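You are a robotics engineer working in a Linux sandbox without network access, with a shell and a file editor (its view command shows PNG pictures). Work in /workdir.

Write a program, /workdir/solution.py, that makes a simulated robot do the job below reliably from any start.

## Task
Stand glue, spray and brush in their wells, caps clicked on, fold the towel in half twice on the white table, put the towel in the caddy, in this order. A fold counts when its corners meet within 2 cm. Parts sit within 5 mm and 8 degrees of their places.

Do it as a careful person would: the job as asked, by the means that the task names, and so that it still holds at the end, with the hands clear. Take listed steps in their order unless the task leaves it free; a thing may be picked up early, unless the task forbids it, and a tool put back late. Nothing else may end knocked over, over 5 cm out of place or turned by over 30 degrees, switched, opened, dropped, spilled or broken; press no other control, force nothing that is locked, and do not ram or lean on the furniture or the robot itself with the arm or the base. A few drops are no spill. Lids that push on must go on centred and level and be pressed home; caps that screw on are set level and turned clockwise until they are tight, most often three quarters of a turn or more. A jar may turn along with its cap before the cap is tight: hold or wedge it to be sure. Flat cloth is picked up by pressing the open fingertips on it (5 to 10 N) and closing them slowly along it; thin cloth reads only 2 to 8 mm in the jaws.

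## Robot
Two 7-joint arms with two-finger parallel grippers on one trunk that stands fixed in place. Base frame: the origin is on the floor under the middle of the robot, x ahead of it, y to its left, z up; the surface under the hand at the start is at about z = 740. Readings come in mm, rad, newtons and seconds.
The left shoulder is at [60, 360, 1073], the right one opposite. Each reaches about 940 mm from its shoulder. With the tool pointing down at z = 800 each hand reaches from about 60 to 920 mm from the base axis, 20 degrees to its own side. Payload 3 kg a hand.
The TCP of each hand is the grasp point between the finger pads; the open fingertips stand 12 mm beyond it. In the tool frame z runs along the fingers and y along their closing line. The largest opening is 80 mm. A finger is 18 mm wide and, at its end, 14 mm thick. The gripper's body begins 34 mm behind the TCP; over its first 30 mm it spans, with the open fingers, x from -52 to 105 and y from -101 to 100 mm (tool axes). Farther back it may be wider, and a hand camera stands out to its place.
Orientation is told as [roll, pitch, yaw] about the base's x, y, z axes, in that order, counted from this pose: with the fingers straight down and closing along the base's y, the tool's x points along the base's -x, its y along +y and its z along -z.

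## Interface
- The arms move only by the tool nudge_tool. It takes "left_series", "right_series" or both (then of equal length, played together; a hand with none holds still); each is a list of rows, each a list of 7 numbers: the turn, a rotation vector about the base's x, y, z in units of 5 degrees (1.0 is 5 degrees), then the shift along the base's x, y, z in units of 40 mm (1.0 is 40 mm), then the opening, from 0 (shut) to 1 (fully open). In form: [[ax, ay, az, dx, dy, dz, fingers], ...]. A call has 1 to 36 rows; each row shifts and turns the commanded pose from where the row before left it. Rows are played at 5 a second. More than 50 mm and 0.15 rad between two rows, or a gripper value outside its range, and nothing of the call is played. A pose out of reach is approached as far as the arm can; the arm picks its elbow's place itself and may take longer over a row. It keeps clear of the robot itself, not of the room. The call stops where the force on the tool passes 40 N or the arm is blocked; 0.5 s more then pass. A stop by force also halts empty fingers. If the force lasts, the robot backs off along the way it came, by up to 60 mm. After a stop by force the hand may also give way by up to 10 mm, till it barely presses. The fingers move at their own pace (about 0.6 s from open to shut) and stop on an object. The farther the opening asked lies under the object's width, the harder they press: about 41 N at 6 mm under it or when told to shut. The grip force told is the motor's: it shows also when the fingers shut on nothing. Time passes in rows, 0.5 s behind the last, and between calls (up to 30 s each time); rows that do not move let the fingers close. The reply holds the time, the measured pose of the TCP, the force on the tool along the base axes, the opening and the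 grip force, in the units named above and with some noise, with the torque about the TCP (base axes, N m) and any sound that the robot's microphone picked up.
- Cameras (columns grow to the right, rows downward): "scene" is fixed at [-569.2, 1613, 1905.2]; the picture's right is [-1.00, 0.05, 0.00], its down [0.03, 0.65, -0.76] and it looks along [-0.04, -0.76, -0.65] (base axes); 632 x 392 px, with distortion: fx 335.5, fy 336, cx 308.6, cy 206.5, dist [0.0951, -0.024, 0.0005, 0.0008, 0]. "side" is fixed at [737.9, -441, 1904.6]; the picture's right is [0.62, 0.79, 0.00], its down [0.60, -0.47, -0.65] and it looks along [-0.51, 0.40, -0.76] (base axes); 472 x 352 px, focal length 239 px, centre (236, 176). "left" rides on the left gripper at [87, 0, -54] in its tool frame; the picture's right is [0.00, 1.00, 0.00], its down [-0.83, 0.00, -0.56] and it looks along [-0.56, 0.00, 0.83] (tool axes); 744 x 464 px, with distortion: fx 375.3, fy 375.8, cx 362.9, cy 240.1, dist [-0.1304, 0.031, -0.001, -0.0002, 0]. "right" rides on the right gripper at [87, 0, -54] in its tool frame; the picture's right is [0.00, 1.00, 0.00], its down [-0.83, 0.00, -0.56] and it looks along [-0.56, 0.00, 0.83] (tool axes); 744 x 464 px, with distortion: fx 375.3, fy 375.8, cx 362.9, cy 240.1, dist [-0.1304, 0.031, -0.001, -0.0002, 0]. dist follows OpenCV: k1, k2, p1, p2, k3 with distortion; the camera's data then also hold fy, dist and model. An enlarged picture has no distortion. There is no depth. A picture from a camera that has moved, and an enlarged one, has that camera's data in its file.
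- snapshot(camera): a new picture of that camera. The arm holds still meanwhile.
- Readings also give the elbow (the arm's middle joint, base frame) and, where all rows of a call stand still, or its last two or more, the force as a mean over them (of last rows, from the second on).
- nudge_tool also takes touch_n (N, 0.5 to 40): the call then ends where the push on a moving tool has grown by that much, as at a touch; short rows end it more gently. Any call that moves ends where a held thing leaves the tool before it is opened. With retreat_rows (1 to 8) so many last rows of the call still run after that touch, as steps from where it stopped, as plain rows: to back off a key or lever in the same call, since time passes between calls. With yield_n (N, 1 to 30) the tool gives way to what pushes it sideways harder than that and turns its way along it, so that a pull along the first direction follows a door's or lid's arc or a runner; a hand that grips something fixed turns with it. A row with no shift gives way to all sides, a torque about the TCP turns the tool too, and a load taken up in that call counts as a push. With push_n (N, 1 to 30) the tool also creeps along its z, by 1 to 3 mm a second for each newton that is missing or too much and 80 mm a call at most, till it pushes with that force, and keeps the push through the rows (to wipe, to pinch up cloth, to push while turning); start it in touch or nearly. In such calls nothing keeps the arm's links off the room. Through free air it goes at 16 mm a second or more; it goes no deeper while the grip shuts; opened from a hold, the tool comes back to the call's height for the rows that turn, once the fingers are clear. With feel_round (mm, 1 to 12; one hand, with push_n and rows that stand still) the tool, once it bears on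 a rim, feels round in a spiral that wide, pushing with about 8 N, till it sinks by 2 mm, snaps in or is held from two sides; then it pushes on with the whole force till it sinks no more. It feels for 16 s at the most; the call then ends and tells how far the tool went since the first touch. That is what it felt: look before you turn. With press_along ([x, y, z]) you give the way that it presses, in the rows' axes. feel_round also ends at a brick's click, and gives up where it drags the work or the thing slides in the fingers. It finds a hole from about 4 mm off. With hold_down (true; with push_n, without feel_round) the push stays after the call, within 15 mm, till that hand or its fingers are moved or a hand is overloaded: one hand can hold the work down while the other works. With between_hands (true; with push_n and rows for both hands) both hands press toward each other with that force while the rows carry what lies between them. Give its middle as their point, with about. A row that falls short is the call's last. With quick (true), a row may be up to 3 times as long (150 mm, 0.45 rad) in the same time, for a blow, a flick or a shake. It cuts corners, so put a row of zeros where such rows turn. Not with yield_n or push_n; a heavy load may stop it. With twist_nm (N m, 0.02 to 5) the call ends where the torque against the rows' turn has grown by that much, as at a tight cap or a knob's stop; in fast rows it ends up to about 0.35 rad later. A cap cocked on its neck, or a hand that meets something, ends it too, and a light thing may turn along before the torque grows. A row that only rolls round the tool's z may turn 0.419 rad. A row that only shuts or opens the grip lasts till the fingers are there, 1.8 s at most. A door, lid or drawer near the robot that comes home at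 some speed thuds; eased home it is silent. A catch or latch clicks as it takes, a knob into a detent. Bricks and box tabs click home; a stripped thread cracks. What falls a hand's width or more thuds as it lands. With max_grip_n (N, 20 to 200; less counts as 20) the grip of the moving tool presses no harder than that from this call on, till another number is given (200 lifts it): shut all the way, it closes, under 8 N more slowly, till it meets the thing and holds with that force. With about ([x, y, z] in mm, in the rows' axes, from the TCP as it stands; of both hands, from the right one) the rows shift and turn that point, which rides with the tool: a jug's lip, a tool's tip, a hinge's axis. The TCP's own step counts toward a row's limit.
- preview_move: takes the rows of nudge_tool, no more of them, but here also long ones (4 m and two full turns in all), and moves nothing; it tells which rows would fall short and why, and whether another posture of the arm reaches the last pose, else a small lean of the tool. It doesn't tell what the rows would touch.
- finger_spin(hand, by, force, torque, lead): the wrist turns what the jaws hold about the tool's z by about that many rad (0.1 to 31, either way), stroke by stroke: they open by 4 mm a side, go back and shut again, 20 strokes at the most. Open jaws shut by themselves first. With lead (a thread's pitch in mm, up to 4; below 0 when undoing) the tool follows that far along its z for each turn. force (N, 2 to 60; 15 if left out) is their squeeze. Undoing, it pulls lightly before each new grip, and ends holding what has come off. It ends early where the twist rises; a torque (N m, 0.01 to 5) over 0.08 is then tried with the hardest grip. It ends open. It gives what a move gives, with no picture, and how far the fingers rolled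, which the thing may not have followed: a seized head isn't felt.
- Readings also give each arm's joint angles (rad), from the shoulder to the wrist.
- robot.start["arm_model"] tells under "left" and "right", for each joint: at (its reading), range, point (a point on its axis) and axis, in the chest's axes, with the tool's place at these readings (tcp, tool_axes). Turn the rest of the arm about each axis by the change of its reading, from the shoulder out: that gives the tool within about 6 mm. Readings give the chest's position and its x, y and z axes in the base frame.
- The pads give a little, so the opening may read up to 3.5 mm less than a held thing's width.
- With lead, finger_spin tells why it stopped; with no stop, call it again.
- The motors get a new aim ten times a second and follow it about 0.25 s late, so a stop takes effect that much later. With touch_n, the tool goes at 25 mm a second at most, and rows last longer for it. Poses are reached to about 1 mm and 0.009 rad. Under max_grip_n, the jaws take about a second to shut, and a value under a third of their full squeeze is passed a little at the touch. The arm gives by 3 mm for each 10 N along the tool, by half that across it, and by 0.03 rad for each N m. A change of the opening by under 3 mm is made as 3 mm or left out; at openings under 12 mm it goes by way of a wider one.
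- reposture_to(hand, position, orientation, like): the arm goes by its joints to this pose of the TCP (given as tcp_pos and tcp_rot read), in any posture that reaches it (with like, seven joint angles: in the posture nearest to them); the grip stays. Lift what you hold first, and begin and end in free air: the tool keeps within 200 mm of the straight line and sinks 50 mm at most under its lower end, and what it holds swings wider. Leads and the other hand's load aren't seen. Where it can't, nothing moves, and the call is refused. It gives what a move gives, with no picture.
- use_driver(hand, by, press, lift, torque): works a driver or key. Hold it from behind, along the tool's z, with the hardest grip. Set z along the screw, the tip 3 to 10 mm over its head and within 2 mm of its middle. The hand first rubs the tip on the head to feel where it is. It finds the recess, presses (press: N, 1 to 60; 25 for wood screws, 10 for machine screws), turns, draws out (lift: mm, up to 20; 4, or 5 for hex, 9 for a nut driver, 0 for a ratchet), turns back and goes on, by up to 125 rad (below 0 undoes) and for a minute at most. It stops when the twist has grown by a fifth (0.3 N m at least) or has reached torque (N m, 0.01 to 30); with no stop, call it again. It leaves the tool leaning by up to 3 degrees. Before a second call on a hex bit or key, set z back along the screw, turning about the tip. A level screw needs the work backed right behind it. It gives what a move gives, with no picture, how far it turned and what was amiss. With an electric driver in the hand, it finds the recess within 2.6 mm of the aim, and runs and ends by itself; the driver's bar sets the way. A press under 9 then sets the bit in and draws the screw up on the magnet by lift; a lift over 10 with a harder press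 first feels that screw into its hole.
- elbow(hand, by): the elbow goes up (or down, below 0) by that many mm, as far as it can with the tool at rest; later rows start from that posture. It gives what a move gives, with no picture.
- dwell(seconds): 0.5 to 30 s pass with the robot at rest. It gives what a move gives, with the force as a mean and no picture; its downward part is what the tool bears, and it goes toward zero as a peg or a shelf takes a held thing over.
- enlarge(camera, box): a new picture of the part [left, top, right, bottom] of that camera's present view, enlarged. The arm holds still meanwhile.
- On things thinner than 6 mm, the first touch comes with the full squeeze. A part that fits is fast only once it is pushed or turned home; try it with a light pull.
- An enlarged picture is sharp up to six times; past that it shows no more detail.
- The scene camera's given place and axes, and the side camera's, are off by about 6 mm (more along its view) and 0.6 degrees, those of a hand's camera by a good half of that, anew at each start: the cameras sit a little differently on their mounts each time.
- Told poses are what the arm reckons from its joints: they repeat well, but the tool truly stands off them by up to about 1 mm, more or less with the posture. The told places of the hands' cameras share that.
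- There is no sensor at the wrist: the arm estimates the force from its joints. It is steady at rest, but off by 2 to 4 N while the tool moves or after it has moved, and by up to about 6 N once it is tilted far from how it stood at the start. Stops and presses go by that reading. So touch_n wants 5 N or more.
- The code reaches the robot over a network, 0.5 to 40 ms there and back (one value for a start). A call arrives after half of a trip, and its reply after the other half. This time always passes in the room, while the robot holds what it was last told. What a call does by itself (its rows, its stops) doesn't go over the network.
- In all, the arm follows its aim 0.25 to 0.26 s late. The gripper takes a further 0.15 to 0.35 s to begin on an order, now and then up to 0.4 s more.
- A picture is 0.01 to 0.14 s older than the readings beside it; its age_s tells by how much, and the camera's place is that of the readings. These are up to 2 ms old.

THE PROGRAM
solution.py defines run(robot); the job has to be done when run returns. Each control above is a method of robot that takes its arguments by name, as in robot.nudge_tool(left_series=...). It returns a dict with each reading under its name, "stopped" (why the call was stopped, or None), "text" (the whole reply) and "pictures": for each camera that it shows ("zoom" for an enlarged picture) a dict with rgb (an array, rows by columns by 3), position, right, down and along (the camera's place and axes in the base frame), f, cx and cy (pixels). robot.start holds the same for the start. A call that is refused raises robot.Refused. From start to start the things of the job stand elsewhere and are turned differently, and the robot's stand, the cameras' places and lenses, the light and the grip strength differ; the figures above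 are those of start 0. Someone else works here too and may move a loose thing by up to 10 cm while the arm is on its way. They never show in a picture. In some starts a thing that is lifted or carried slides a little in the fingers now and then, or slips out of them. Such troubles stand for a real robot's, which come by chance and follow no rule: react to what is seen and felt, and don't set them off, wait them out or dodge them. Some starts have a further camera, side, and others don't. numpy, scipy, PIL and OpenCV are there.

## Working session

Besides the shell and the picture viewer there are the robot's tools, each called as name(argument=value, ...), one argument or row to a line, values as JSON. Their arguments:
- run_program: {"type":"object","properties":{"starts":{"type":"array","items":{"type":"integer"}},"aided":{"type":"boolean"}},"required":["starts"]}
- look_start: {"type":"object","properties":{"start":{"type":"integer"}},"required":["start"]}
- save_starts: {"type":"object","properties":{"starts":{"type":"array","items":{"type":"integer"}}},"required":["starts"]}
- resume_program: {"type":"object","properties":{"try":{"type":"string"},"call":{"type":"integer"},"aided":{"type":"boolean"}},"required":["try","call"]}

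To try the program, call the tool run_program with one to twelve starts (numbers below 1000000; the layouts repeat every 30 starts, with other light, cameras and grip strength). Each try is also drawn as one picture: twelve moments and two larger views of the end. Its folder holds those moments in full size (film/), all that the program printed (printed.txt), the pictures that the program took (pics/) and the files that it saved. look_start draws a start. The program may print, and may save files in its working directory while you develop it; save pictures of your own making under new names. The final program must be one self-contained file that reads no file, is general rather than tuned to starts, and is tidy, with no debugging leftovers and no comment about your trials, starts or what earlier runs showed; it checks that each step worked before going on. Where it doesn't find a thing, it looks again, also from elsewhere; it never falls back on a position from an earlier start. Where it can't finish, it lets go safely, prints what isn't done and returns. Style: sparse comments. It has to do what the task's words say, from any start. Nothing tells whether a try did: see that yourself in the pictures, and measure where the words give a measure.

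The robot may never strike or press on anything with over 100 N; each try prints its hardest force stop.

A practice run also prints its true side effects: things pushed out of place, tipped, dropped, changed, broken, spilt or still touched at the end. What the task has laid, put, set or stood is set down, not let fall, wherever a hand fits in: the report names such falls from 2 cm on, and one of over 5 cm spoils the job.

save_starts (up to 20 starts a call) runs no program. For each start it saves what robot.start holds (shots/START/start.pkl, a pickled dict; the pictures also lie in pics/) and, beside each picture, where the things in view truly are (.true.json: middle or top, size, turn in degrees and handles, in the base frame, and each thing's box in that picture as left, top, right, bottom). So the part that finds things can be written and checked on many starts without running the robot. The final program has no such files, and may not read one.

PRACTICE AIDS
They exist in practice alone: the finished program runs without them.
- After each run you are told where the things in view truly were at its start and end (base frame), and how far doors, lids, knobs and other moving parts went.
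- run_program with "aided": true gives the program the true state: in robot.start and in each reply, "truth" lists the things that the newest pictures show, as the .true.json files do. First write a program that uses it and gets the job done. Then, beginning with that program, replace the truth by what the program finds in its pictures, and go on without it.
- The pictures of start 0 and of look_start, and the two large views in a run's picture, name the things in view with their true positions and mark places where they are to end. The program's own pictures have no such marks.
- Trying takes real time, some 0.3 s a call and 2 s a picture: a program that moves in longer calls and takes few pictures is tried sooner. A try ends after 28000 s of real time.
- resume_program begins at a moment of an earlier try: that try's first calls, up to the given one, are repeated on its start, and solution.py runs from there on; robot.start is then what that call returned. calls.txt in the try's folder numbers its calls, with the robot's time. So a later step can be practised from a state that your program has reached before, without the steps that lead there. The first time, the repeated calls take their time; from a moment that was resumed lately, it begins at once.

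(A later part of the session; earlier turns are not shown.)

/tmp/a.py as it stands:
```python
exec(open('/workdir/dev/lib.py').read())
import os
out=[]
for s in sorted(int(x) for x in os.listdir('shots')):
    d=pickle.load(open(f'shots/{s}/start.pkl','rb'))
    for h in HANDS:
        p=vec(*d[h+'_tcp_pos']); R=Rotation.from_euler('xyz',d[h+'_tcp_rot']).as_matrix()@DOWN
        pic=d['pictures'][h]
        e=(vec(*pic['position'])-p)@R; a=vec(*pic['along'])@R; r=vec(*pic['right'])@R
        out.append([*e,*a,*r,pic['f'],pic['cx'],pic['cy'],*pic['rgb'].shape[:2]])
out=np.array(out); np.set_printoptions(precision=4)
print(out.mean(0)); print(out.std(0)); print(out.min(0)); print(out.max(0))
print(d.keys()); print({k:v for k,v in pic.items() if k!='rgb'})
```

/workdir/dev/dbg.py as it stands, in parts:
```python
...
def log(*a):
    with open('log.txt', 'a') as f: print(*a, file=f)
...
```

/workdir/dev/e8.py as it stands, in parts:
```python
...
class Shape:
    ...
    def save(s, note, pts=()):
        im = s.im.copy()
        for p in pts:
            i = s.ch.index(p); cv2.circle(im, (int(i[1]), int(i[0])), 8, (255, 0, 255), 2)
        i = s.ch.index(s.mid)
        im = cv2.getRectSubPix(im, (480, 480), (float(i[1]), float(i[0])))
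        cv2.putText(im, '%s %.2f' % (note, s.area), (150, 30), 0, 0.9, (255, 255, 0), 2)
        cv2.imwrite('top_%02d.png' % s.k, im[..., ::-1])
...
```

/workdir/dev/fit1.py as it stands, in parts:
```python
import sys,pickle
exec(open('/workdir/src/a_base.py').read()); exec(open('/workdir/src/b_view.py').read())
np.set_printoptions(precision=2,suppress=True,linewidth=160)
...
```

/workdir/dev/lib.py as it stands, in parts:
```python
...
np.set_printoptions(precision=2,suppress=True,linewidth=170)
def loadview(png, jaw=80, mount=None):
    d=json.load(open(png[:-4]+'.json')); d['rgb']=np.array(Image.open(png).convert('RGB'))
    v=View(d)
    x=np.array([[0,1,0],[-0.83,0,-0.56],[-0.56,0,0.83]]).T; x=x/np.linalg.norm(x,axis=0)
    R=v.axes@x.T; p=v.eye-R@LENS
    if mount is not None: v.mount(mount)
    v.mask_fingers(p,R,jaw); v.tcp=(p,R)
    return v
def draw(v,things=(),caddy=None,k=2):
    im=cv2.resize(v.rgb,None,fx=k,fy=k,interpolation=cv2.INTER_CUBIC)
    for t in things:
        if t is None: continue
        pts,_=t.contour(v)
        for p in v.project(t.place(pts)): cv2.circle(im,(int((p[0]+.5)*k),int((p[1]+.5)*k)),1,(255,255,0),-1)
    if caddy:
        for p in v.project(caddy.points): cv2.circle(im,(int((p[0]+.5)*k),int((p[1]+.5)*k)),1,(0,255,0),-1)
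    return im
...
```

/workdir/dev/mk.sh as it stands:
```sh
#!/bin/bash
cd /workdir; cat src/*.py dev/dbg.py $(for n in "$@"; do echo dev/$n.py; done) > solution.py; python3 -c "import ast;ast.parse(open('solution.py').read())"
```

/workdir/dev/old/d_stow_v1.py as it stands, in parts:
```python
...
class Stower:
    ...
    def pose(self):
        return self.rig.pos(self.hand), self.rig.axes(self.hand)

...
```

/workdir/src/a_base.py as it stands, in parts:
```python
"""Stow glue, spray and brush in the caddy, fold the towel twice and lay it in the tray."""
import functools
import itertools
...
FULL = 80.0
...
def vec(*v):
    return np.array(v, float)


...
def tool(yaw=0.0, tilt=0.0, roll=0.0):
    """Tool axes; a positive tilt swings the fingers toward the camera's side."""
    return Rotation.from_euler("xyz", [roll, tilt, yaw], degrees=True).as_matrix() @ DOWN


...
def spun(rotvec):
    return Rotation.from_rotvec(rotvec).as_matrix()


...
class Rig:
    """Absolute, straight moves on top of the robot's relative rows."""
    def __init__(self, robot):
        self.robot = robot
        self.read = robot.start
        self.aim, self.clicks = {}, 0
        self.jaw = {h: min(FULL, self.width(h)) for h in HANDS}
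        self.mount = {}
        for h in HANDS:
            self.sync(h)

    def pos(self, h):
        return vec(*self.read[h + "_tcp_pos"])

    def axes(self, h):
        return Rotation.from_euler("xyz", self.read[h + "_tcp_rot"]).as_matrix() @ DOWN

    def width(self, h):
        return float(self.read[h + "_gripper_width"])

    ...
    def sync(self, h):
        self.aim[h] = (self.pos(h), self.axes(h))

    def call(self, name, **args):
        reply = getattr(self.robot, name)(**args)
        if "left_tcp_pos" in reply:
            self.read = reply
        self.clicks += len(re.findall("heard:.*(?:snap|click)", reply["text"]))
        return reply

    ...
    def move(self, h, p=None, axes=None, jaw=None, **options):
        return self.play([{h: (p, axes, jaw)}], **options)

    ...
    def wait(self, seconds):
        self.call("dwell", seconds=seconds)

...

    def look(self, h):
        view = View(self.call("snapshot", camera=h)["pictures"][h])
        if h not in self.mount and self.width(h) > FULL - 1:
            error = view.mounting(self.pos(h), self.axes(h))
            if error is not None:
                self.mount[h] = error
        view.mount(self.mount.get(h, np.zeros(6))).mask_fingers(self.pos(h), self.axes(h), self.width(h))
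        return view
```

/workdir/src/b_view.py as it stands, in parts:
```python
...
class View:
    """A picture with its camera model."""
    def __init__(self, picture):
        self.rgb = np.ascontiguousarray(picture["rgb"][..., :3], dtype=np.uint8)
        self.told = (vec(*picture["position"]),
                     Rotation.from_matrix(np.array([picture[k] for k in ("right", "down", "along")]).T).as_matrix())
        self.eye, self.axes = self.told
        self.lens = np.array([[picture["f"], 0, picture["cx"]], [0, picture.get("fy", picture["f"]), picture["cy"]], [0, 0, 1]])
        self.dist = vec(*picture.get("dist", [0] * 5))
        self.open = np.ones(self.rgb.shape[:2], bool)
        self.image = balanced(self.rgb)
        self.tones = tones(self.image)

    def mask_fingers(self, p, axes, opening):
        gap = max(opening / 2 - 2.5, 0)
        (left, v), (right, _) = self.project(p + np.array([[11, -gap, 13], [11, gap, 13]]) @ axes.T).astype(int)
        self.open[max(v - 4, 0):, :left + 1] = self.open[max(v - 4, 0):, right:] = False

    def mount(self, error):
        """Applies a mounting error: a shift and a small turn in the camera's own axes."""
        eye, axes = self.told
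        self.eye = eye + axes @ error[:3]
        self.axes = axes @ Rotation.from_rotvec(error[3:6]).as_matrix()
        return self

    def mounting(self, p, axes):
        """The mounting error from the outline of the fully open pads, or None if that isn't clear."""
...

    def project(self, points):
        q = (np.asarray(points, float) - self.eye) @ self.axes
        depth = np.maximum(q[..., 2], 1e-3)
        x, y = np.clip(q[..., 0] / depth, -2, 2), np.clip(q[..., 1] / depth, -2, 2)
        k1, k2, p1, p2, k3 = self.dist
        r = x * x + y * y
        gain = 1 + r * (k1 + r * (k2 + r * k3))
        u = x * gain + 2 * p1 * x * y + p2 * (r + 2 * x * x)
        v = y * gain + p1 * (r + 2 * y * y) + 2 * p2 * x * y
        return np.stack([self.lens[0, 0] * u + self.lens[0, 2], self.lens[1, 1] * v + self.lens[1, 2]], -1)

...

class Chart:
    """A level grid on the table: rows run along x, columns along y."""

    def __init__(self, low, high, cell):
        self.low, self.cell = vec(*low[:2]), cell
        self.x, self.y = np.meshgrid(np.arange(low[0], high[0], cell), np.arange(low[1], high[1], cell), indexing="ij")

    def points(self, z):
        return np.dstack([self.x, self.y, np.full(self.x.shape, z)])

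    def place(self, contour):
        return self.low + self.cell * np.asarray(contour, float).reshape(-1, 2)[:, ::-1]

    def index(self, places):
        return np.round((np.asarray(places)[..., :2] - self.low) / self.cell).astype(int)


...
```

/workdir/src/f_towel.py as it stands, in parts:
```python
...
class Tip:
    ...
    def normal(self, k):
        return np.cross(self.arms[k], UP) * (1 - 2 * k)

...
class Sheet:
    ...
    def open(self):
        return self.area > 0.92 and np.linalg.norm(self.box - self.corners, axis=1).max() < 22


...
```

```bash
cd /workdir; cat >> /tmp/a.py <<'E'
np.set_printoptions(precision=3)
for k,o in enumerate(out): print(k//2, o[:9])
E
python3 /tmp/a.py | tail -60; ls runs/033_start9/pics | head -8; cat runs/033_start9/pics/*right.json | head -c 700
```

```text
0 [ 86.2     0.593 -53.501  -0.562   0.      0.827   0.001   1.     -0.   ]
0 [ 86.098   0.182 -53.573  -0.561   0.      0.828   0.001   1.      0.   ]
1 [ 87.3    -0.3   -53.9    -0.562  -0.001   0.827   0.      1.      0.002]
1 [ 87.353   0.109 -53.113  -0.563  -0.002   0.826   0.      1.      0.002]
2 [ 87.301  -0.445 -53.599  -0.563   0.001   0.826   0.001   1.     -0.001]
2 [ 86.792   0.774 -53.274  -0.562  -0.001   0.827  -0.      1.      0.   ]
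3 [ 83.7     0.3   -50.     -0.562   0.      0.827   0.      1.      0.   ]
3 [ 86.101  -0.228 -53.4    -0.562  -0.      0.827  -0.001   1.     -0.   ]
4 [ 87.3     0.2   -53.9    -0.563   0.001   0.826   0.001   1.     -0.001]
4 [ 86.599   0.673 -53.2    -0.563  -0.      0.827  -0.      1.     -0.   ]
5 [ 85.792   0.172 -53.972  -0.563  -0.001   0.827   0.001   1.      0.002]
5 [ 86.1    -0.7   -53.2    -0.562  -0.001   0.827   0.002   1.      0.002]
6 [ 86.801   0.419 -53.801  -0.562   0.002   0.827   0.001   1.     -0.001]
6 [ 86.2     0.3   -53.4    -0.562   0.001   0.827   0.001   1.      0.   ]
7 [ 85.9     0.1   -53.8    -0.563  -0.001   0.827  -0.      1.      0.001]
7 [ 86.2    -0.5   -53.5    -0.562  -0.      0.827  -0.001   1.      0.   ]
8 [ 86.993   0.4   -53.774  -0.563   0.      0.827   0.001   1.      0.   ]
8 [ 86.499   0.366 -53.301  -0.562   0.001   0.827   0.      1.     -0.001]
9 [ 86.403  -0.741 -53.6    -0.561   0.001   0.828   0.002   1.      0.   ]
9 [ 86.901  -0.326 -53.5    -0.562  -0.001   0.827  -0.      1.      0.001]
10 [ 85.939   0.133 -53.758  -0.562  -0.001   0.827  -0.001   1.      0.   ]
10 [ 86.301  -0.627 -53.3    -0.562  -0.001   0.827  -0.001   1.      0.   ]
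11 [ 87.3     0.1   -53.9    -0.561  -0.001   0.828   0.      1.      0.001]
11 [ 86.599   0.673 -53.2    -0.562  -0.002   0.827  -0.002   1.      0.001]
12 [ 86.1    -0.3   -53.7    -0.561  -0.003   0.827  -0.002   1.      0.002]
12 [ 86.9    -0.6   -53.1    -0.561  -0.002   0.828  -0.002   1.      0.002]
13 [ 87.3     0.4   -54.     -0.561  -0.      0.828  -0.001   1.     -0.001]
13 [ 86.8     0.5   -53.4    -0.561  -0.      0.828  -0.002   1.     -0.001]
14 [ 87.199   0.374 -53.7    -0.562  -0.      0.827  -0.001   1.     -0.   ]
14 [ 86.498   0.859 -53.5    -0.562  -0.      0.827  -0.      1.      0.   ]
15 [ 87.4     0.2   -54.     -0.561  -0.002   0.828  -0.001   1.      0.002]
15 [ 87.099   0.374 -53.2    -0.562  -0.001   0.828  -0.001   1.      0.001]
16 [ 85.      0.1   -52.6    -0.563   0.001   0.826   0.002   1.      0.   ]
16 [ 86.1    -0.4   -53.3    -0.563   0.001   0.827   0.002   1.      0.   ]
17 [ 86.5    -0.9   -54.     -0.563   0.001   0.826   0.      1.     -0.001]
17 [ 87.3    -0.4   -53.6    -0.563   0.002   0.826   0.001   1.     -0.002]
18 [ 86.6     0.7   -53.8    -0.562   0.      0.827  -0.001   1.     -0.001]
18 [ 86.      0.186 -53.601  -0.563   0.001   0.827  -0.001   1.     -0.002]
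19 [ 86.8     0.8   -53.8    -0.565  -0.001   0.825   0.      1.      0.001]
19 [ 86.1     0.172 -53.5    -0.565   0.      0.825   0.      1.      0.   ]
20 [ 86.4     0.2   -53.7    -0.561   0.001   0.828   0.001   1.     -0.001]
20 [ 86.3     0.    -53.2    -0.561   0.001   0.828   0.      1.     -0.001]
21 [ 85.9     0.3   -53.7    -0.563   0.001   0.826   0.      1.     -0.002]
21 [ 85.793  -0.5   -53.472  -0.562   0.001   0.827  -0.001   1.     -0.002]
22 [ 86.101   0.428 -53.9    -0.561  -0.      0.828   0.003   1.      0.002]
22 [ 86.1    -0.1   -53.5    -0.561   0.      0.828   0.002   1.      0.001]
23 [ 86.299  -0.673 -53.9    -0.563  -0.      0.827  -0.001   1.     -0.   ]
23 [ 86.901  -0.339 -53.1    -0.564  -0.      0.826  -0.      1.      0.   ]
24 [ 87.1    -0.4   -53.7    -0.562  -0.001   0.827  -0.001   1.      0.001]
24 [ 86.993   0.1   -53.474  -0.562  -0.001   0.827  -0.      1.      0.001]
25 [ 86.609  -0.934 -53.725  -0.562   0.      0.827  -0.      1.     -0.001]
25 [ 87.5    -0.1   -53.1    -0.562   0.      0.827   0.001   1.      0.001]
26 [ 87.3    -0.213 -53.5    -0.563   0.001   0.826   0.      1.     -0.001]
26 [ 87.192   0.621 -53.475  -0.563   0.      0.826  -0.001   1.     -0.001]
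27 [ 86.247  -0.1   -53.386  -0.563  -0.      0.826   0.001   1.      0.001]
27 [ 86.393  -0.2   -53.373  -0.561   0.001   0.828   0.002   1.      0.   ]
28 [ 86.346  -0.307 -53.686  -0.563   0.      0.826   0.001   1.     -0.   ]
28 [ 86.6    -0.407 -53.299  -0.562   0.      0.827   0.      1.     -0.   ]
29 [ 86.6    -0.2   -53.8    -0.561  -0.      0.828  -0.001   1.     -0.001]
29 [ 87.109  -0.339 -53.526  -0.561   0.001   0.828   0.001   1.      0.   ]
000_left.json
000_left.png
000_right.json
000_right.png
000_scene.json
000_scene.png
000_side.json
000_side.png
{"position": [570.9, -104.5, 1108.0], "right": [-0.0017, 1.0, -0.0009], "down": [0.8272, 0.0018, 0.5619], "along": [0.5619, 0.0002, -0.8272], "f": 375.3, "cx": 362.9, "cy": 240.1, "fy": 375.8, "dist": [-0.1304, 0.031, -0.001, -0.0002, 0], "model": "radial", "age_s": 0.043}{"position": [489.8, -230.3, 1318.5], "right": [-0.0025, 1.0, -0.0019], "down": [0.9869, 0.0027, 0.1613], "along": [0.1613, -0.0015, -0.9869], "f": 375.3, "cx": 362.9, "cy": 240.1, "fy": 375.8, "dist": [-0.1304, 0.031, -0.001, -0.0002, 0], "model": "radial", "age_s": 0.048}{"position": [462.7, -229.0, 1238.8], "right": [-1.0, -0.0021, 0.0014], "down": [-0.002, 0.9882, 0.1533], "along": [-0.0017, 0.1533, -0.9882], "f": 375.3
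```

```bash
cd /workdir; cat > dev/e26.py <<'E'
def run(robot):
    g = Rig(robot); np.set_printoptions(precision=4, suppress=True, linewidth=200)
    def rel(h, note):
        pic = g.call('snapshot', camera=h)['pictures'][h]; p, R = g.pos(h), g.axes(h)
        v = View(pic); m = v.mounting(p, R)
        log('REL', note, h, ((vec(*pic['position']) - p) @ R).round(2), vec(*pic['along']) @ R, vec(*pic['right']) @ R, p, None if m is None else m[:3].round(1))
    h = 'right'
    for k in range(3):
        g.wait(1); rel(h, 'rest')
    for p, R in ((vec(450, -250, 1100), tool(0, 25)), (vec(500, -200, 1000), tool(90, 25)), (vec(420, -300, 900), tool(45, 0))):
        g.move(h, p, R); rel(h, 'moved')
        for k in range(2):
            g.wait(0.5); rel(h, 'rest')
E
bash dev/mk.sh e26
```

```text
(no output)
```

run_program(
  starts=[9],
)

```text
start 9: the program ran to its end; ended at 19 s after 24 calls; force stops 0; side effects: none; picture: runs/035_start9/film.png
truly, at the start (base frame, mm): glue stick middle [428.0, 334.0, 786.0], turned 85.0 degrees; bed spray middle [416.0, 213.0, 792.0], turned 85.0 degrees; nozzle brush middle [539.0, 261.0, 752.0], turned 175.0 degrees; glue cap middle [476.0, 207.0, 757.0], turned 85.0 degrees; spray cap middle [488.0, 329.0, 760.0], turned 85.0 degrees; towel middle [431.0, -160.0, 764.0], its own corners [[383.0, -165.0, 742.0], [428.0, -270.0, 750.0], [426.0, -155.0, 794.0], [471.0, -30.0, 741.0]], 25% lying open; white table top [646.0, -183.0, 740.0], turned -90.0 degrees; caddy top [477.0, 267.0, 744.0], turned 85.0 degrees; caddy middle [447.0, 270.0, 756.0], turned 85.0 degrees; fan carrier middle [636.0, 639.0, 764.0], turned 0.0 degrees; winder leaflet middle [935.0, -293.0, 873.0], turned -90.0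 degrees; box leaflet middle [935.0, 157.0, 873.0], turned -90.0 degrees
truly, at the end (base frame, mm): glue stick middle [428.0, 334.0, 786.0], turned 85.0 degrees; bed spray middle [416.0, 213.0, 792.0], turned 85.0 degrees; nozzle brush middle [539.0, 261.0, 752.0], turned 175.0 degrees; glue cap middle [476.0, 207.0, 757.0], turned 85.0 degrees; spray cap middle [488.0, 329.0, 760.0], turned 85.0 degrees; towel middle [431.0, -160.0, 764.0], its own corners [[383.0, -165.0, 742.0], [428.0, -270.0, 750.0], [426.0, -155.0, 794.0], [471.0, -30.0, 741.0]], 25% lying open; white table top [646.0, -183.0, 740.0], turned -90.0 degrees; caddy top [477.0, 267.0, 744.0], turned 85.0 degrees; caddy middle [447.0, 270.0, 756.0], turned 85.0 degrees; folded teal t-shirt middle [461.0, -641.0, 771.0], turned -89.0 degrees; folded teal t-shirt middle [470.0, -637.0, 750.0], turned -91.0 degrees; fan carrier middle [636.0, 639.0, 764.0], turned 0.0 degrees
```

```bash
cd /workdir; grep REL $(ls -d runs/*_start9 | tail -1)/log.txt
```

```text
REL rest right [ 87.    -0.23 -53.5 ] [-0.5619 -0.0009  0.8272] [-0.0003  1.      0.0009] [ 657.8 -104.4 1054.5] [-0.3 -4.3  1.5]
REL rest right [ 86.9   -0.23 -53.5 ] [-0.5619 -0.0009  0.8272] [-0.0003  1.      0.0009] [ 657.8 -104.4 1054.5] [-0.3 -4.4  1.5]
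REL rest right [ 86.9   -0.33 -53.5 ] [-0.5619 -0.0009  0.8272] [-0.0003  1.      0.0008] [ 657.8 -104.3 1054.5] [-0.2 -4.4  1.5]
REL moved right [ 86.83  -0.41 -53.17] [-0.5616  0.0005  0.8274] [ 0.0003  1.     -0.0004] [ 449.8 -249.8 1099.8] [-0.3 -4.3  1. ]
REL rest right [ 86.94  -0.52 -53.09] [-0.5624  0.0004  0.8269] [ 0.0006  1.     -0.0001] [ 450.3 -249.7 1099.9] [-0.2 -4.2  1.1]
REL rest right [ 86.94  -0.52 -53.09] [-0.5624  0.0005  0.8268] [ 0.0005  1.     -0.0002] [ 450.3 -249.7 1100. ] [-0.2 -4.2  1.1]
REL moved right [ 86.82   0.51 -53.18] [-0.5624  0.0008  0.8269] [ 0.0002  1.     -0.0009] [ 499.3 -200.3  999.9] [-1.2 -4.4  1.1]
REL rest right [ 86.94   0.62 -53.36] [-0.562   0.0013  0.8271] [ 0.      1.     -0.0015] [ 499.4 -200.3 1000. ] [-1.4 -4.3  1.3]
REL rest right [ 86.9    0.52 -53.27] [-0.562   0.0013  0.8271] [ 0.      1.     -0.0015] [ 499.3 -200.3 1000. ] [-1.3 -4.3  1.2]
REL moved right [ 87.24  -0.13 -53.06] [-0.5621  0.0009  0.8271] [ 0.0015  1.     -0.    ] [ 420.2 -300.9  899.9] [-0.7 -4.1  1.3]
REL rest right [ 87.19   0.09 -53.4 ] [-0.5623  0.001   0.827 ] [ 0.0011  1.     -0.0004] [ 420.3 -300.8  899.9] [-0.9 -4.4  1.5]
REL rest right [ 87.19   0.09 -53.4 ] [-0.5624  0.0011  0.827 ] [ 0.0011  1.     -0.0004] [ 420.3 -300.8  899.9] [-0.9 -4.4  1.5]
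```

```bash
cd /workdir; ls runs/034_start9/pics/ | tr '\n' ' '; grep -n "nudge\|snapshot" runs/034_start9/log.txt | head -12 | cut -c1-200; cat > /tmp/a.py <<'E'
exec(open('/workdir/dev/lib.py').read())
rng=np.random.default_rng(0)
fs=sorted(glob.glob('runs/034_start9/pics/*right.png'))
for f in fs:
    v=loadview(f); p,R=v.tcp
    out=[]
    for k in range(5):
        m=v.mounting(p+rng.normal(0,.4,3),spun(rng.normal(0,.001,3))@R)
        out.append(None if m is None else m[:3].round(1).tolist())
    print(f[-14:],p.round(),out)
E
python3 /tmp/a.py
```

```text
219_right.json 219_right.png 221_scene.json 221_scene.png 223_right.json 223_right.png 237_left.json 237_left.png 238_right.json 238_right.png 240_left.json 240_left.png 241_right.json 241_right.png 243_left.json 243_left.png 244_right.json 244_right.png 247_right.json 247_right.png 261_right.json 261_right.png 275_right.json 275_right.png 2:#2 snapshot w0.6 {'camera': 'scene'}
3:#3 nudge_tool w0.6 t353.0 | R [529.9, -53.3, 1153.8] r[0, 25, 90] F[0.5, -0.9, 1.5] w80.0 g0
4:#4 snapshot w0.7 {'camera': 'right'}
10:#5 nudge_tool w1.7 t356.7 | R [397.4, -276.5, 829.6] r[0, 0, 95] F[0.8, -1.2, 1.7] w40.0 g0
11:#6 nudge_tool w1.4 t359.0 | L [395.0, 5.2, 829.3] r[0, 0, -89] F[-0.8, 0.4, 0.7] w40.0 g0
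12:#7 nudge_tool w0.7 t360.1 | L [394.6, 5.1, 764.7] r[0, 0, -89] F[0.1, 0.7, -0.7] w40.0 g0 | R [397.5, -276.2, 764.0] r[0, 0, 95] F[-0.6, -0.8, 2.0] w40.0 g0
13:#8 nudge_tool w1.0 t361.0 | L [395.9, 4.8, 754.6] r[0, 0, -89] F[-0.8, 0.8, 1.1] w40.0 g0 | R [397.7, -276.5, 754.9] r[0, 0, 95] F[0.2, -1.6, 0.1] w40.0 g0
14:#9 nudge_tool w1.1 t361.9 | L [396.0, 5.0, 753.3] r[0, 0, -89] F[-1.1, -0.4, 6.8] w40.0 g0 | R [398.1, -276.2, 753.5] r[0, 0, 95] F[-0.5, -2.9, 7.9] w39.8 g0
15:#10 nudge_tool w2.3 t363.1 | L [396.0, 4.1, 753.5] r[0, 0, -89] F[0.4, 1.2, 6.8] w1.8 g36 | R [398.1, -275.1, 753.5] r[-1, 0, 95] F[0.1, -1.3, 7.2] w1.8 g36
16:#11 nudge_tool w1.9 t364.3 | L [395.5, 4.7, 753.9] r[0, 0, -89] F[-0.5, 0.9, 0.0] w1.8 g36 | R [397.7, -275.8, 754.3] r[-1, 0, 95] F[0.1, -0.4, 0.8] w1.8 g36
18:#12 nudge_tool w4.3 t366.4 | L [429.1, 42.9, 1058.9] r[0, 0, -90] F[-0.2, 0.2, 1.2] w1.8 g36 | R [430.6, -238.3, 1059.0] r[0, 0, 90] F[-0.6, -1.7, 0.1] w1.8 g36
19:#13 nudge_tool w2.0 t367.6 | L [430.4, 47.7, 1059.5] r[0, -1, -90] F[0.3, -3.7, 2.2] w1.8 g36 | R [430.2, -243.4, 1059.0] r[0, 0, 90] F[-0.4, 3.2, 0.5] w1.8 g36 !! stopped in row 1 (right hand): th
/219_right.png [ 527.  -63. 1155.] [None, None, None, None, None]
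/223_right.png [ 529.  -53. 1153.] [None, None, None, None, None]
/238_right.png [ 661. -260.  760.] [None, None, None, None, None]
/241_right.png [ 661. -261.  760.] [None, None, None, None, None]
/244_right.png [ 661. -260.  800.] [None, None, None, None, None]
/247_right.png [ 526.  -64. 1153.] [None, None, None, None, None]
/261_right.png [ 518.  -61. 1154.] [None, None, None, None, None]
/275_right.png [ 503.  -58. 1154.] [None, None, None, None, None]
```

```bash
cd /workdir; sed -i 's/v=loadview(f); p,R=v.tcp/v=loadview(f); p,R=v.tcp; v.open[:]=True/' /tmp/a.py; sed -i "s#runs/034_start9/pics/\*right.png#runs/034_start9/pics/2[24567][1357]*right.png#" /tmp/a.py; python3 /tmp/a.py
```

```text
/223_right.png [ 529.  -53. 1153.] [[-0.7, -4.4, 1.5], [3.7, -8.8, -11.4], None, [4.1, -8.8, -11.7], None]
/241_right.png [ 661. -261.  760.] [None, None, None, None, None]
/247_right.png [ 526.  -64. 1153.] [[-0.5, -4.7, 1.1], [-1.2, -3.8, 1.7], [-1.0, -4.5, 1.1], None, [-0.2, -4.1, 1.6]]
/261_right.png [ 518.  -61. 1154.] [[-0.5, -3.9, 1.6], [-0.7, -4.8, 1.8], [-0.6, -4.9, 0.9], [0.2, -4.4, 1.6], [-0.9, -4.7, 0.7]]
/275_right.png [ 503.  -58. 1154.] [[-0.9, -4.0, 1.9], [-0.1, -4.3, 2.0], [-0.7, -3.8, 1.9], [0.3, -3.8, 1.7], [-0.8, -4.6, 2.5]]
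```

```bash
cd /workdir; cat > /tmp/a.py <<'E'
exec(open('/workdir/dev/lib.py').read())
f='runs/034_start9/pics/223_right.png'
v=loadview(f); p,R=v.tcp; v.open[:]=True
own = np.array([(6.7, s * (40 + d), 11.4, 0, -1) for s in (-1, 1) for d in (2, 3.5, 5, 6.5, 8)]
                       + [(x, s * 40, z, -s, 0) for s in (-1, 1)
                          for x, z in ((-4.4, 11.4), (-5.6, 10.9), (-6.5, 10.2), (-7.1, 9.2), (-7.6, 8.1))])
pts=p+own[:,:3]@R.T
k=4; im=cv2.resize(v.rgb,None,fx=k,fy=k,interpolation=cv2.INTER_CUBIC)
for m,c in (([-0.7,-4.4,1.5,0,0,0],(0,255,0)),([3.7,-8.8,-11.4,0,0,0],(255,0,0))):
    for q in v.mount(vec(*m)).project(pts): cv2.circle(im,(int((q[0]+.5)*k),int((q[1]+.5)*k)),2,c,-1)
a=im[260*k:,130*k:290*k]; b=im[260*k:,440*k:600*k]
Image.fromarray(np.hstack([a,b])).save('view/a.png')
E
python3 /tmp/a.py
```

```text
(no output)
```

View /workdir/view/a.png

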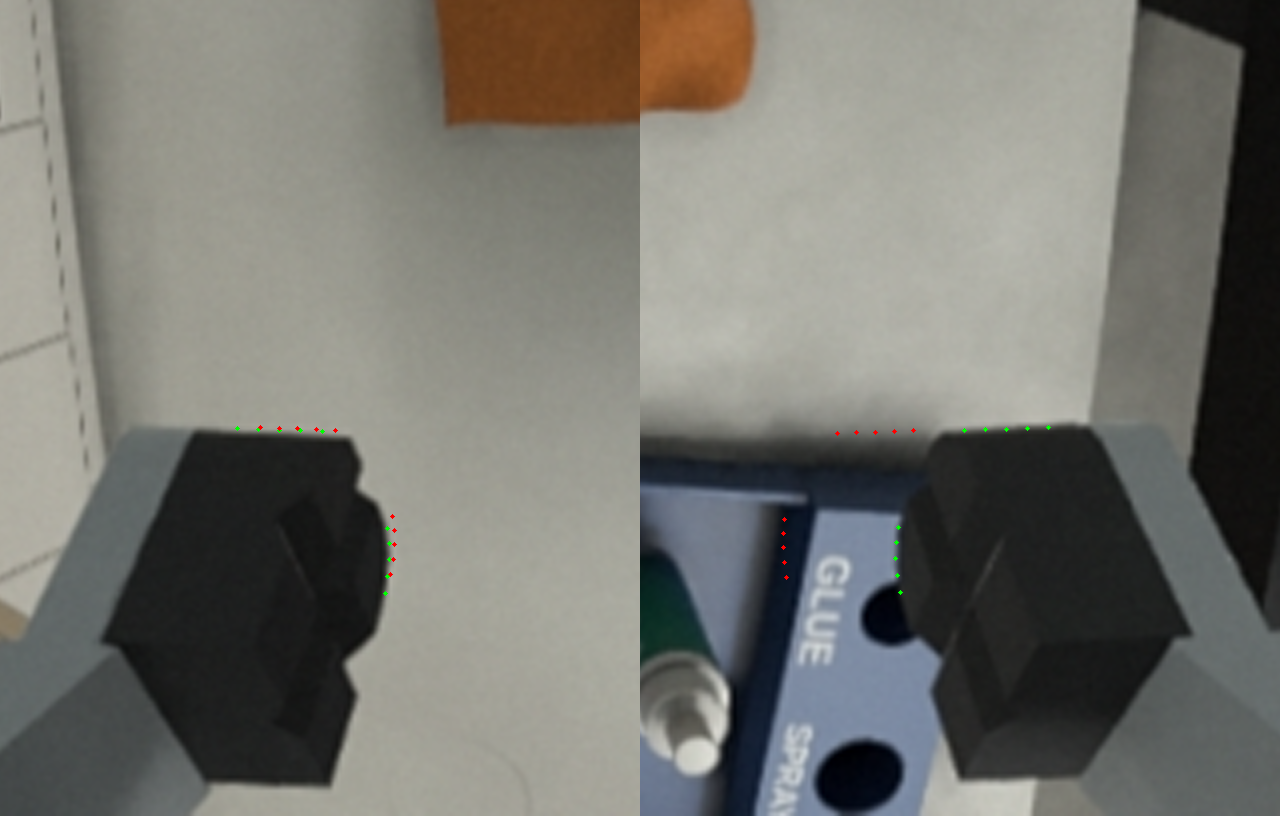

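```bash
cd /workdir; python3 - <<'E'
import re
p='src/a_base.py'; s=open(p).read()
i=s.index('    def look(self, h):')
s=s[:i]+'''    def look(self, h):
        self.wait(0.5)
        view = View(self.call("snapshot", camera=h)["pictures"][h])
        if h not in self.cameras:
            self.cameras[h] = Camera(view, *self.pose(h))
        return self.cameras[h].placed(view, *self.pose(h), self.width(h))
'''
s=s.replace("self.mount = {}","self.cameras = {}")
s=s.replace('''    def width(self, h):''','''    def pose(self, h):
        return self.pos(h), self.axes(h)

    def width(self, h):''')
s=s.replace("self.aim[h] = (self.pos(h), self.axes(h))","self.aim[h] = self.pose(h)")
open(p,'w').write(s)
p='src/b_view.py'; s=open(p).read()
s=s.replace('''        self.told = (vec(*picture["position"]),
                     Rotation.from_matrix(np.array([picture[k] for k in ("right", "down", "along")]).T).as_matrix())
        self.eye, self.axes = self.told
''','''        self.eye = vec(*picture["position"])
        self.axes = Rotation.from_matrix(np.array([picture[k] for k in ("right", "down", "along")]).T).as_matrix()
''')
i=s.index('    def mask_fingers'); j=s.index('    def project')
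s=s[:i]+s[j:]
i=s.index('class Chart')
s=s[:i]+'''class Camera:
    """A hand camera, whose true seat on the gripper is found from the outline of the open pads."""

    PADS = np.array([(6.7, s * (40 + d), 11.4, 0, -1) for s in (-1, 1) for d in (2, 3.5, 5, 6.5, 8)]
                    + [(x, s * 40, z, -s, 0) for s in (-1, 1)
                       for x, z in ((-4.4, 11.4), (-5.6, 10.9), (-6.5, 10.2), (-7.1, 9.2), (-7.6, 8.1))])
    SPREAD = vec(2.2, 2.2, 4.2, 0.0035, 0.0035, 0.0035)

    def __init__(self, view, p, axes):
        self.told = ((view.eye - p) @ axes, axes.T @ view.axes)
        self.error, self.fits = np.zeros(6), 0
        self.pads = copy.deepcopy(view)

    def seat(self, error):
        eye, axes = self.told
        return eye + axes @ error[:3], axes @ spun(error[3:])

    def pad_pixels(self, error):
        self.pads.eye, self.pads.axes = self.seat(error)
        return self.pads.project(self.PADS[:, :3])

    def calibrate(self, view):
        # The brightest of several pictures keeps the black pads and loses what is dark behind them.
        self.pads.image = np.maximum(self.pads.image, view.image)
        light, normals = np.log(self.pads.image.max(2) + 0.05), self.PADS[:, 3:]

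        def contrast(q):
            pixels = self.pad_pixels(q * self.SPREAD)
            inner, outer = (ndimage.map_coordinates(light, (pixels + d * normals).T[::-1], order=1) for d in (-5, 5))
            return np.minimum(outer - inner, 0.5).sum() - 0.5 * np.sum(inner > -0.7) - 0.05 * q @ q

        q = max((vec(*q, 0, 0, 0) for q in itertools.product(np.arange(-4, 4.1, 0.8), repeat=3)), key=contrast)
        for reach in (8, 4):
            edges, found, _ = self.pads.edges(self.pad_pixels(q * self.SPREAD), normals, reach, rising=True)

            def misfit(z):
                return np.sum((self.pad_pixels(z * self.SPREAD) - edges) * normals, 1)[found]

            q = least_squares(lambda z: np.r_[2 * np.arcsinh(misfit(z)), z], q).x
        if np.sum(abs(misfit(q)) < 0.8) >= 18:
            self.error, self.fits = q * self.SPREAD, self.fits + 1

    def placed(self, view, p, axes, opening):
        """The view from where the camera truly is, with the fingers masked."""
        if opening > FULL - 1 and self.fits < 3:
            self.calibrate(view)
        eye, own = self.seat(self.error)
        view.eye, view.axes = p + axes @ eye, axes @ own
        half = max(opening / 2 - 2.5, 0)
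        (left, v), (right, _) = view.project(p + np.array([[11, -half, 13], [11, half, 13]]) @ axes.T).astype(int)
        view.open[max(v - 4, 0):, :left + 1] = view.open[max(v - 4, 0):, right:] = False
        return view


'''+s[i:]
open(p,'w').write(s)
p='src/a_base.py'; s=open(p).read()
s=s.replace("import functools","import copy\nimport functools")
open(p,'w').write(s)
p='dev/lib.py'; s=open(p).read()
i=s.index('def loadview'); j=s.index('def draw')
s=s[:i]+'''NOM=(vec(86.7,0,-53.5), np.array([[0,1,0],[-0.827,0,-0.5622],[-0.5622,0,0.827]]).T)
def rawview(png):
    d=json.load(open(png[:-4]+'.json')); d['rgb']=np.array(Image.open(png).convert('RGB'))
    v=View(d); R=Rotation.from_matrix(v.axes@NOM[1].T).as_matrix(); v.tcp=(v.eye-R@NOM[0],R)
    return v
def loadview(png, jaw=80, cam=None):
    v=rawview(png)
    if cam is None: cam=Camera(v,*v.tcp); cam.fits=9
    return cam.placed(v,*v.tcp,jaw)
def camera_of(run,h,n=6):
    cam=None
    for f in sorted(glob.glob(run+'/pics/*_%s.png'%h))[:n]:
        v=rawview(f); cam=cam or Camera(v,*v.tcp)
        if cam.fits<3: cam.calibrate(v)
    return cam
'''+s[j:]
open(p,'w').write(s)
E
cat > /tmp/a.py <<'E'
exec(open('/workdir/dev/lib.py').read())
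for run in sorted(glob.glob('runs/033_*'))+['runs/034_start9']:
    fs=sorted(glob.glob(run+'/pics/*right.png'))[:6]
    single=[]; acc=[]; cam=None
    for f in fs:
        v=rawview(f); c=Camera(v,*v.tcp); c.calibrate(v); single.append(c.error[:3].round(1).tolist() if c.fits else None)
        cam=cam or Camera(v,*v.tcp); n=cam.fits; cam.calibrate(v); acc.append(cam.error[:3].round(1).tolist() if cam.fits>n else None)
    print(run,'\n  ',single,'\n  ',acc)
E
time python3 /tmp/a.py
```

```text
runs/033_start0 
   [[-3.9, 1.2, -6.3], [-3.9, 1.2, -6.3], [-3.9, 1.1, -6.3], [-4.0, 1.0, -6.8], [-3.9, 1.2, -6.4], [-3.9, 1.2, -6.3]] 
   [[-3.9, 1.2, -6.3], [-3.9, 1.2, -6.3], [-3.9, 1.2, -6.3], [-3.9, 1.2, -6.3], [-3.9, 1.2, -6.3], [-3.9, 1.2, -6.3]]
runs/033_start1 
   [[1.8, -0.5, 1.9], [1.8, -0.5, 1.9], [1.8, -0.5, 2.0], [1.8, -0.5, 2.0], [1.8, -0.6, 1.7], [1.8, -0.6, 1.8]] 
   [[1.8, -0.5, 1.9], [1.8, -0.5, 1.9], [1.8, -0.5, 1.9], [1.8, -0.5, 1.9], [1.8, -0.5, 1.9], [1.8, -0.5, 1.9]]
runs/033_start13 
   [None, [1.3, 1.3, 4.0], [1.3, 1.4, 4.1], [1.3, 1.3, 4.0], [1.3, 1.3, 4.0], [1.3, 1.3, 4.0]] 
   [None, [1.2, 1.4, 4.0], [1.2, 1.4, 4.0], [1.3, 1.4, 4.0], [1.3, 1.4, 4.0], [1.3, 1.4, 4.0]]
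runs/033_start17 
   [[1.7, 2.2, -5.1], [1.7, 2.2, -5.2], [1.8, 2.2, -5.0], [1.8, 2.0, -5.4], [1.8, 2.0, -5.2], [1.8, 2.1, -5.1]] 
   [[1.7, 2.2, -5.1], [1.7, 2.2, -5.2], [1.7, 2.2, -5.2], [1.7, 2.2, -5.2], [1.7, 2.2, -5.2], [1.7, 2.2, -5.2]]
runs/033_start2 
   [None, [1.1, -0.8, -0.7], None, [1.1, -0.9, -1.1], [1.1, -0.9, -1.0], [1.1, -0.8, -0.9]] 
   [None, None, None, None, None, None]
runs/033_start3 
   [None, [-0.0, -0.9, -4.0], None, None, None, [0.0, -1.1, -4.6]] 
   [None, None, None, None, None, None]
runs/033_start4 
   [[-1.2, -0.3, 2.4], [-1.2, -0.2, 2.3], [-1.2, -0.2, 2.5], None, [-1.2, -0.4, 2.5], [-1.2, -0.4, 2.4]] 
   [[-1.2, -0.3, 2.4], [-1.2, -0.2, 2.3], [-1.2, -0.2, 2.4], [-1.2, -0.2, 2.4], [-1.2, -0.2, 2.4], [-1.2, -0.2, 2.4]]
runs/033_start5 
   [[-2.7, -2.5, -2.6], [-2.7, -2.5, -2.5], [-2.7, -2.5, -2.5], [-2.7, -2.5, -2.4], [-2.7, -2.7, -3.0], [-2.7, -2.6, -2.7]] 
   [[-2.7, -2.5, -2.6], [-2.7, -2.5, -2.5], [-2.7, -2.5, -2.5], [-2.7, -2.5, -2.5], [-2.7, -2.5, -2.5], [-2.7, -2.5, -2.5]]
runs/033_start8 
   [[0.4, 2.0, -1.8], [0.4, 1.5, -1.7], [0.4, 1.5, -1.7], [0.3, 1.5, -1.8], [0.4, 1.5, -1.6], [0.3, 1.3, -2.2]] 
   [[0.4, 2.0, -1.8], [0.4, 1.5, -1.7], [0.3, 1.5, -1.8], [0.3, 1.5, -1.8], [0.3, 1.5, -1.8], [0.3, 1.5, -1.8]]
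runs/033_start9 
   [[-0.7, -4.6, 1.3], [-0.7, -4.7, 1.2], [-0.7, -4.7, 1.3], [-0.6, -4.9, 0.8], [-0.6, -4.7, 1.4], [-0.6, -4.8, 1.0]] 
   [[-0.7, -4.6, 1.3], [-0.7, -4.6, 1.3], [-0.7, -4.6, 1.3], [-0.7, -4.7, 1.2], [-0.7, -4.6, 1.3], [-0.7, -4.6, 1.3]]
runs/034_start9 
   [[-0.6, -4.6, 1.4], [-0.6, -4.6, 1.3], None, None, None, [-0.6, -4.6, 1.4]] 
   [[-0.6, -4.6, 1.4], [-0.6, -4.6, 1.3], None, None, [-0.7, -4.6, 0.7], [-0.7, -4.6, 0.7]]
real	0m18.509s
user	0m18.494s
sys	0m0.132s
```

```bash
cd /workdir; cat > /tmp/a.py <<'E'
exec(open('/workdir/dev/lib.py').read())
rows=[]
for run,good in (('runs/033_start3',1),('runs/033_start2',1)):
    fs=sorted(glob.glob(run+'/pics/*right.png'))[:6]
    v=rawview(fs[good]); c=Camera(v,*v.tcp); c.calibrate(v); px=c.pad_pixels(c.error)
    for f in (fs[0],fs[2]):
        v=rawview(f); k=4; im=cv2.resize(v.rgb,None,fx=k,fy=k,interpolation=cv2.INTER_CUBIC)
        e,found,_=v.edges(px,c.PADS[:,3:],4,rising=True); print(f,found.astype(int),np.sum((px-e)*c.PADS[:,3:],1).round(1))
        for q in px: cv2.circle(im,(int((q[0]+.5)*k),int((q[1]+.5)*k)),2,(0,255,0),-1)
        rows.append(np.hstack([im[340*k:440*k,160*k:260*k],im[340*k:440*k,470*k:570*k]]))
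Image.fromarray(np.vstack([np.hstack(rows[:2]),np.hstack(rows[2:])])).save('view/a.png')
E
python3 /tmp/a.py
```

```text
runs/033_start3/pics/000_right.png [1 0 0 1 1 1 1 1 1 1 1 1 1 1 1 1 1 1 1 1] [-3.  -4.  -4.  -0.8 -0.2  0.2  0.2  0.2  0.  -0.2  0.   0.2  0.2  0.  -0.2 -0.5  0.  -0.2 -0.5 -0.2]
runs/033_start3/pics/006_right.png [1 1 1 1 1 1 1 1 1 1 1 1 1 1 1 1 1 1 1 1] [ 0.5  0.2  0.  -0.2 -0.2  0.2  0.2  0.2  0.2  0.   0.2  0.2  0.2  0.  -0.2  0.   0.2  0.  -0.5 -0.2]
runs/033_start2/pics/000_right.png [1 1 1 0 1 1 1 1 1 1 1 1 1 1 1 1 1 1 1 1] [ 1.  -3.2  1.2 -4.  -3.2  0.2  0.2  0.   0.  -0.2  0.2  0.2  0.   0.   0.   0.  -0.2 -0.2  0.   0. ]
runs/033_start2/pics/006_right.png [1 1 1 1 1 1 1 1 1 1 1 1 1 1 1 1 1 1 1 1] [ 0.2  0.2  0.2 -0.2 -0.2  0.2  0.2  0.2  0.  -0.2  0.5  0.2  0.2  0.   0.   0.   0.  -0.2  0.   0. ]
```

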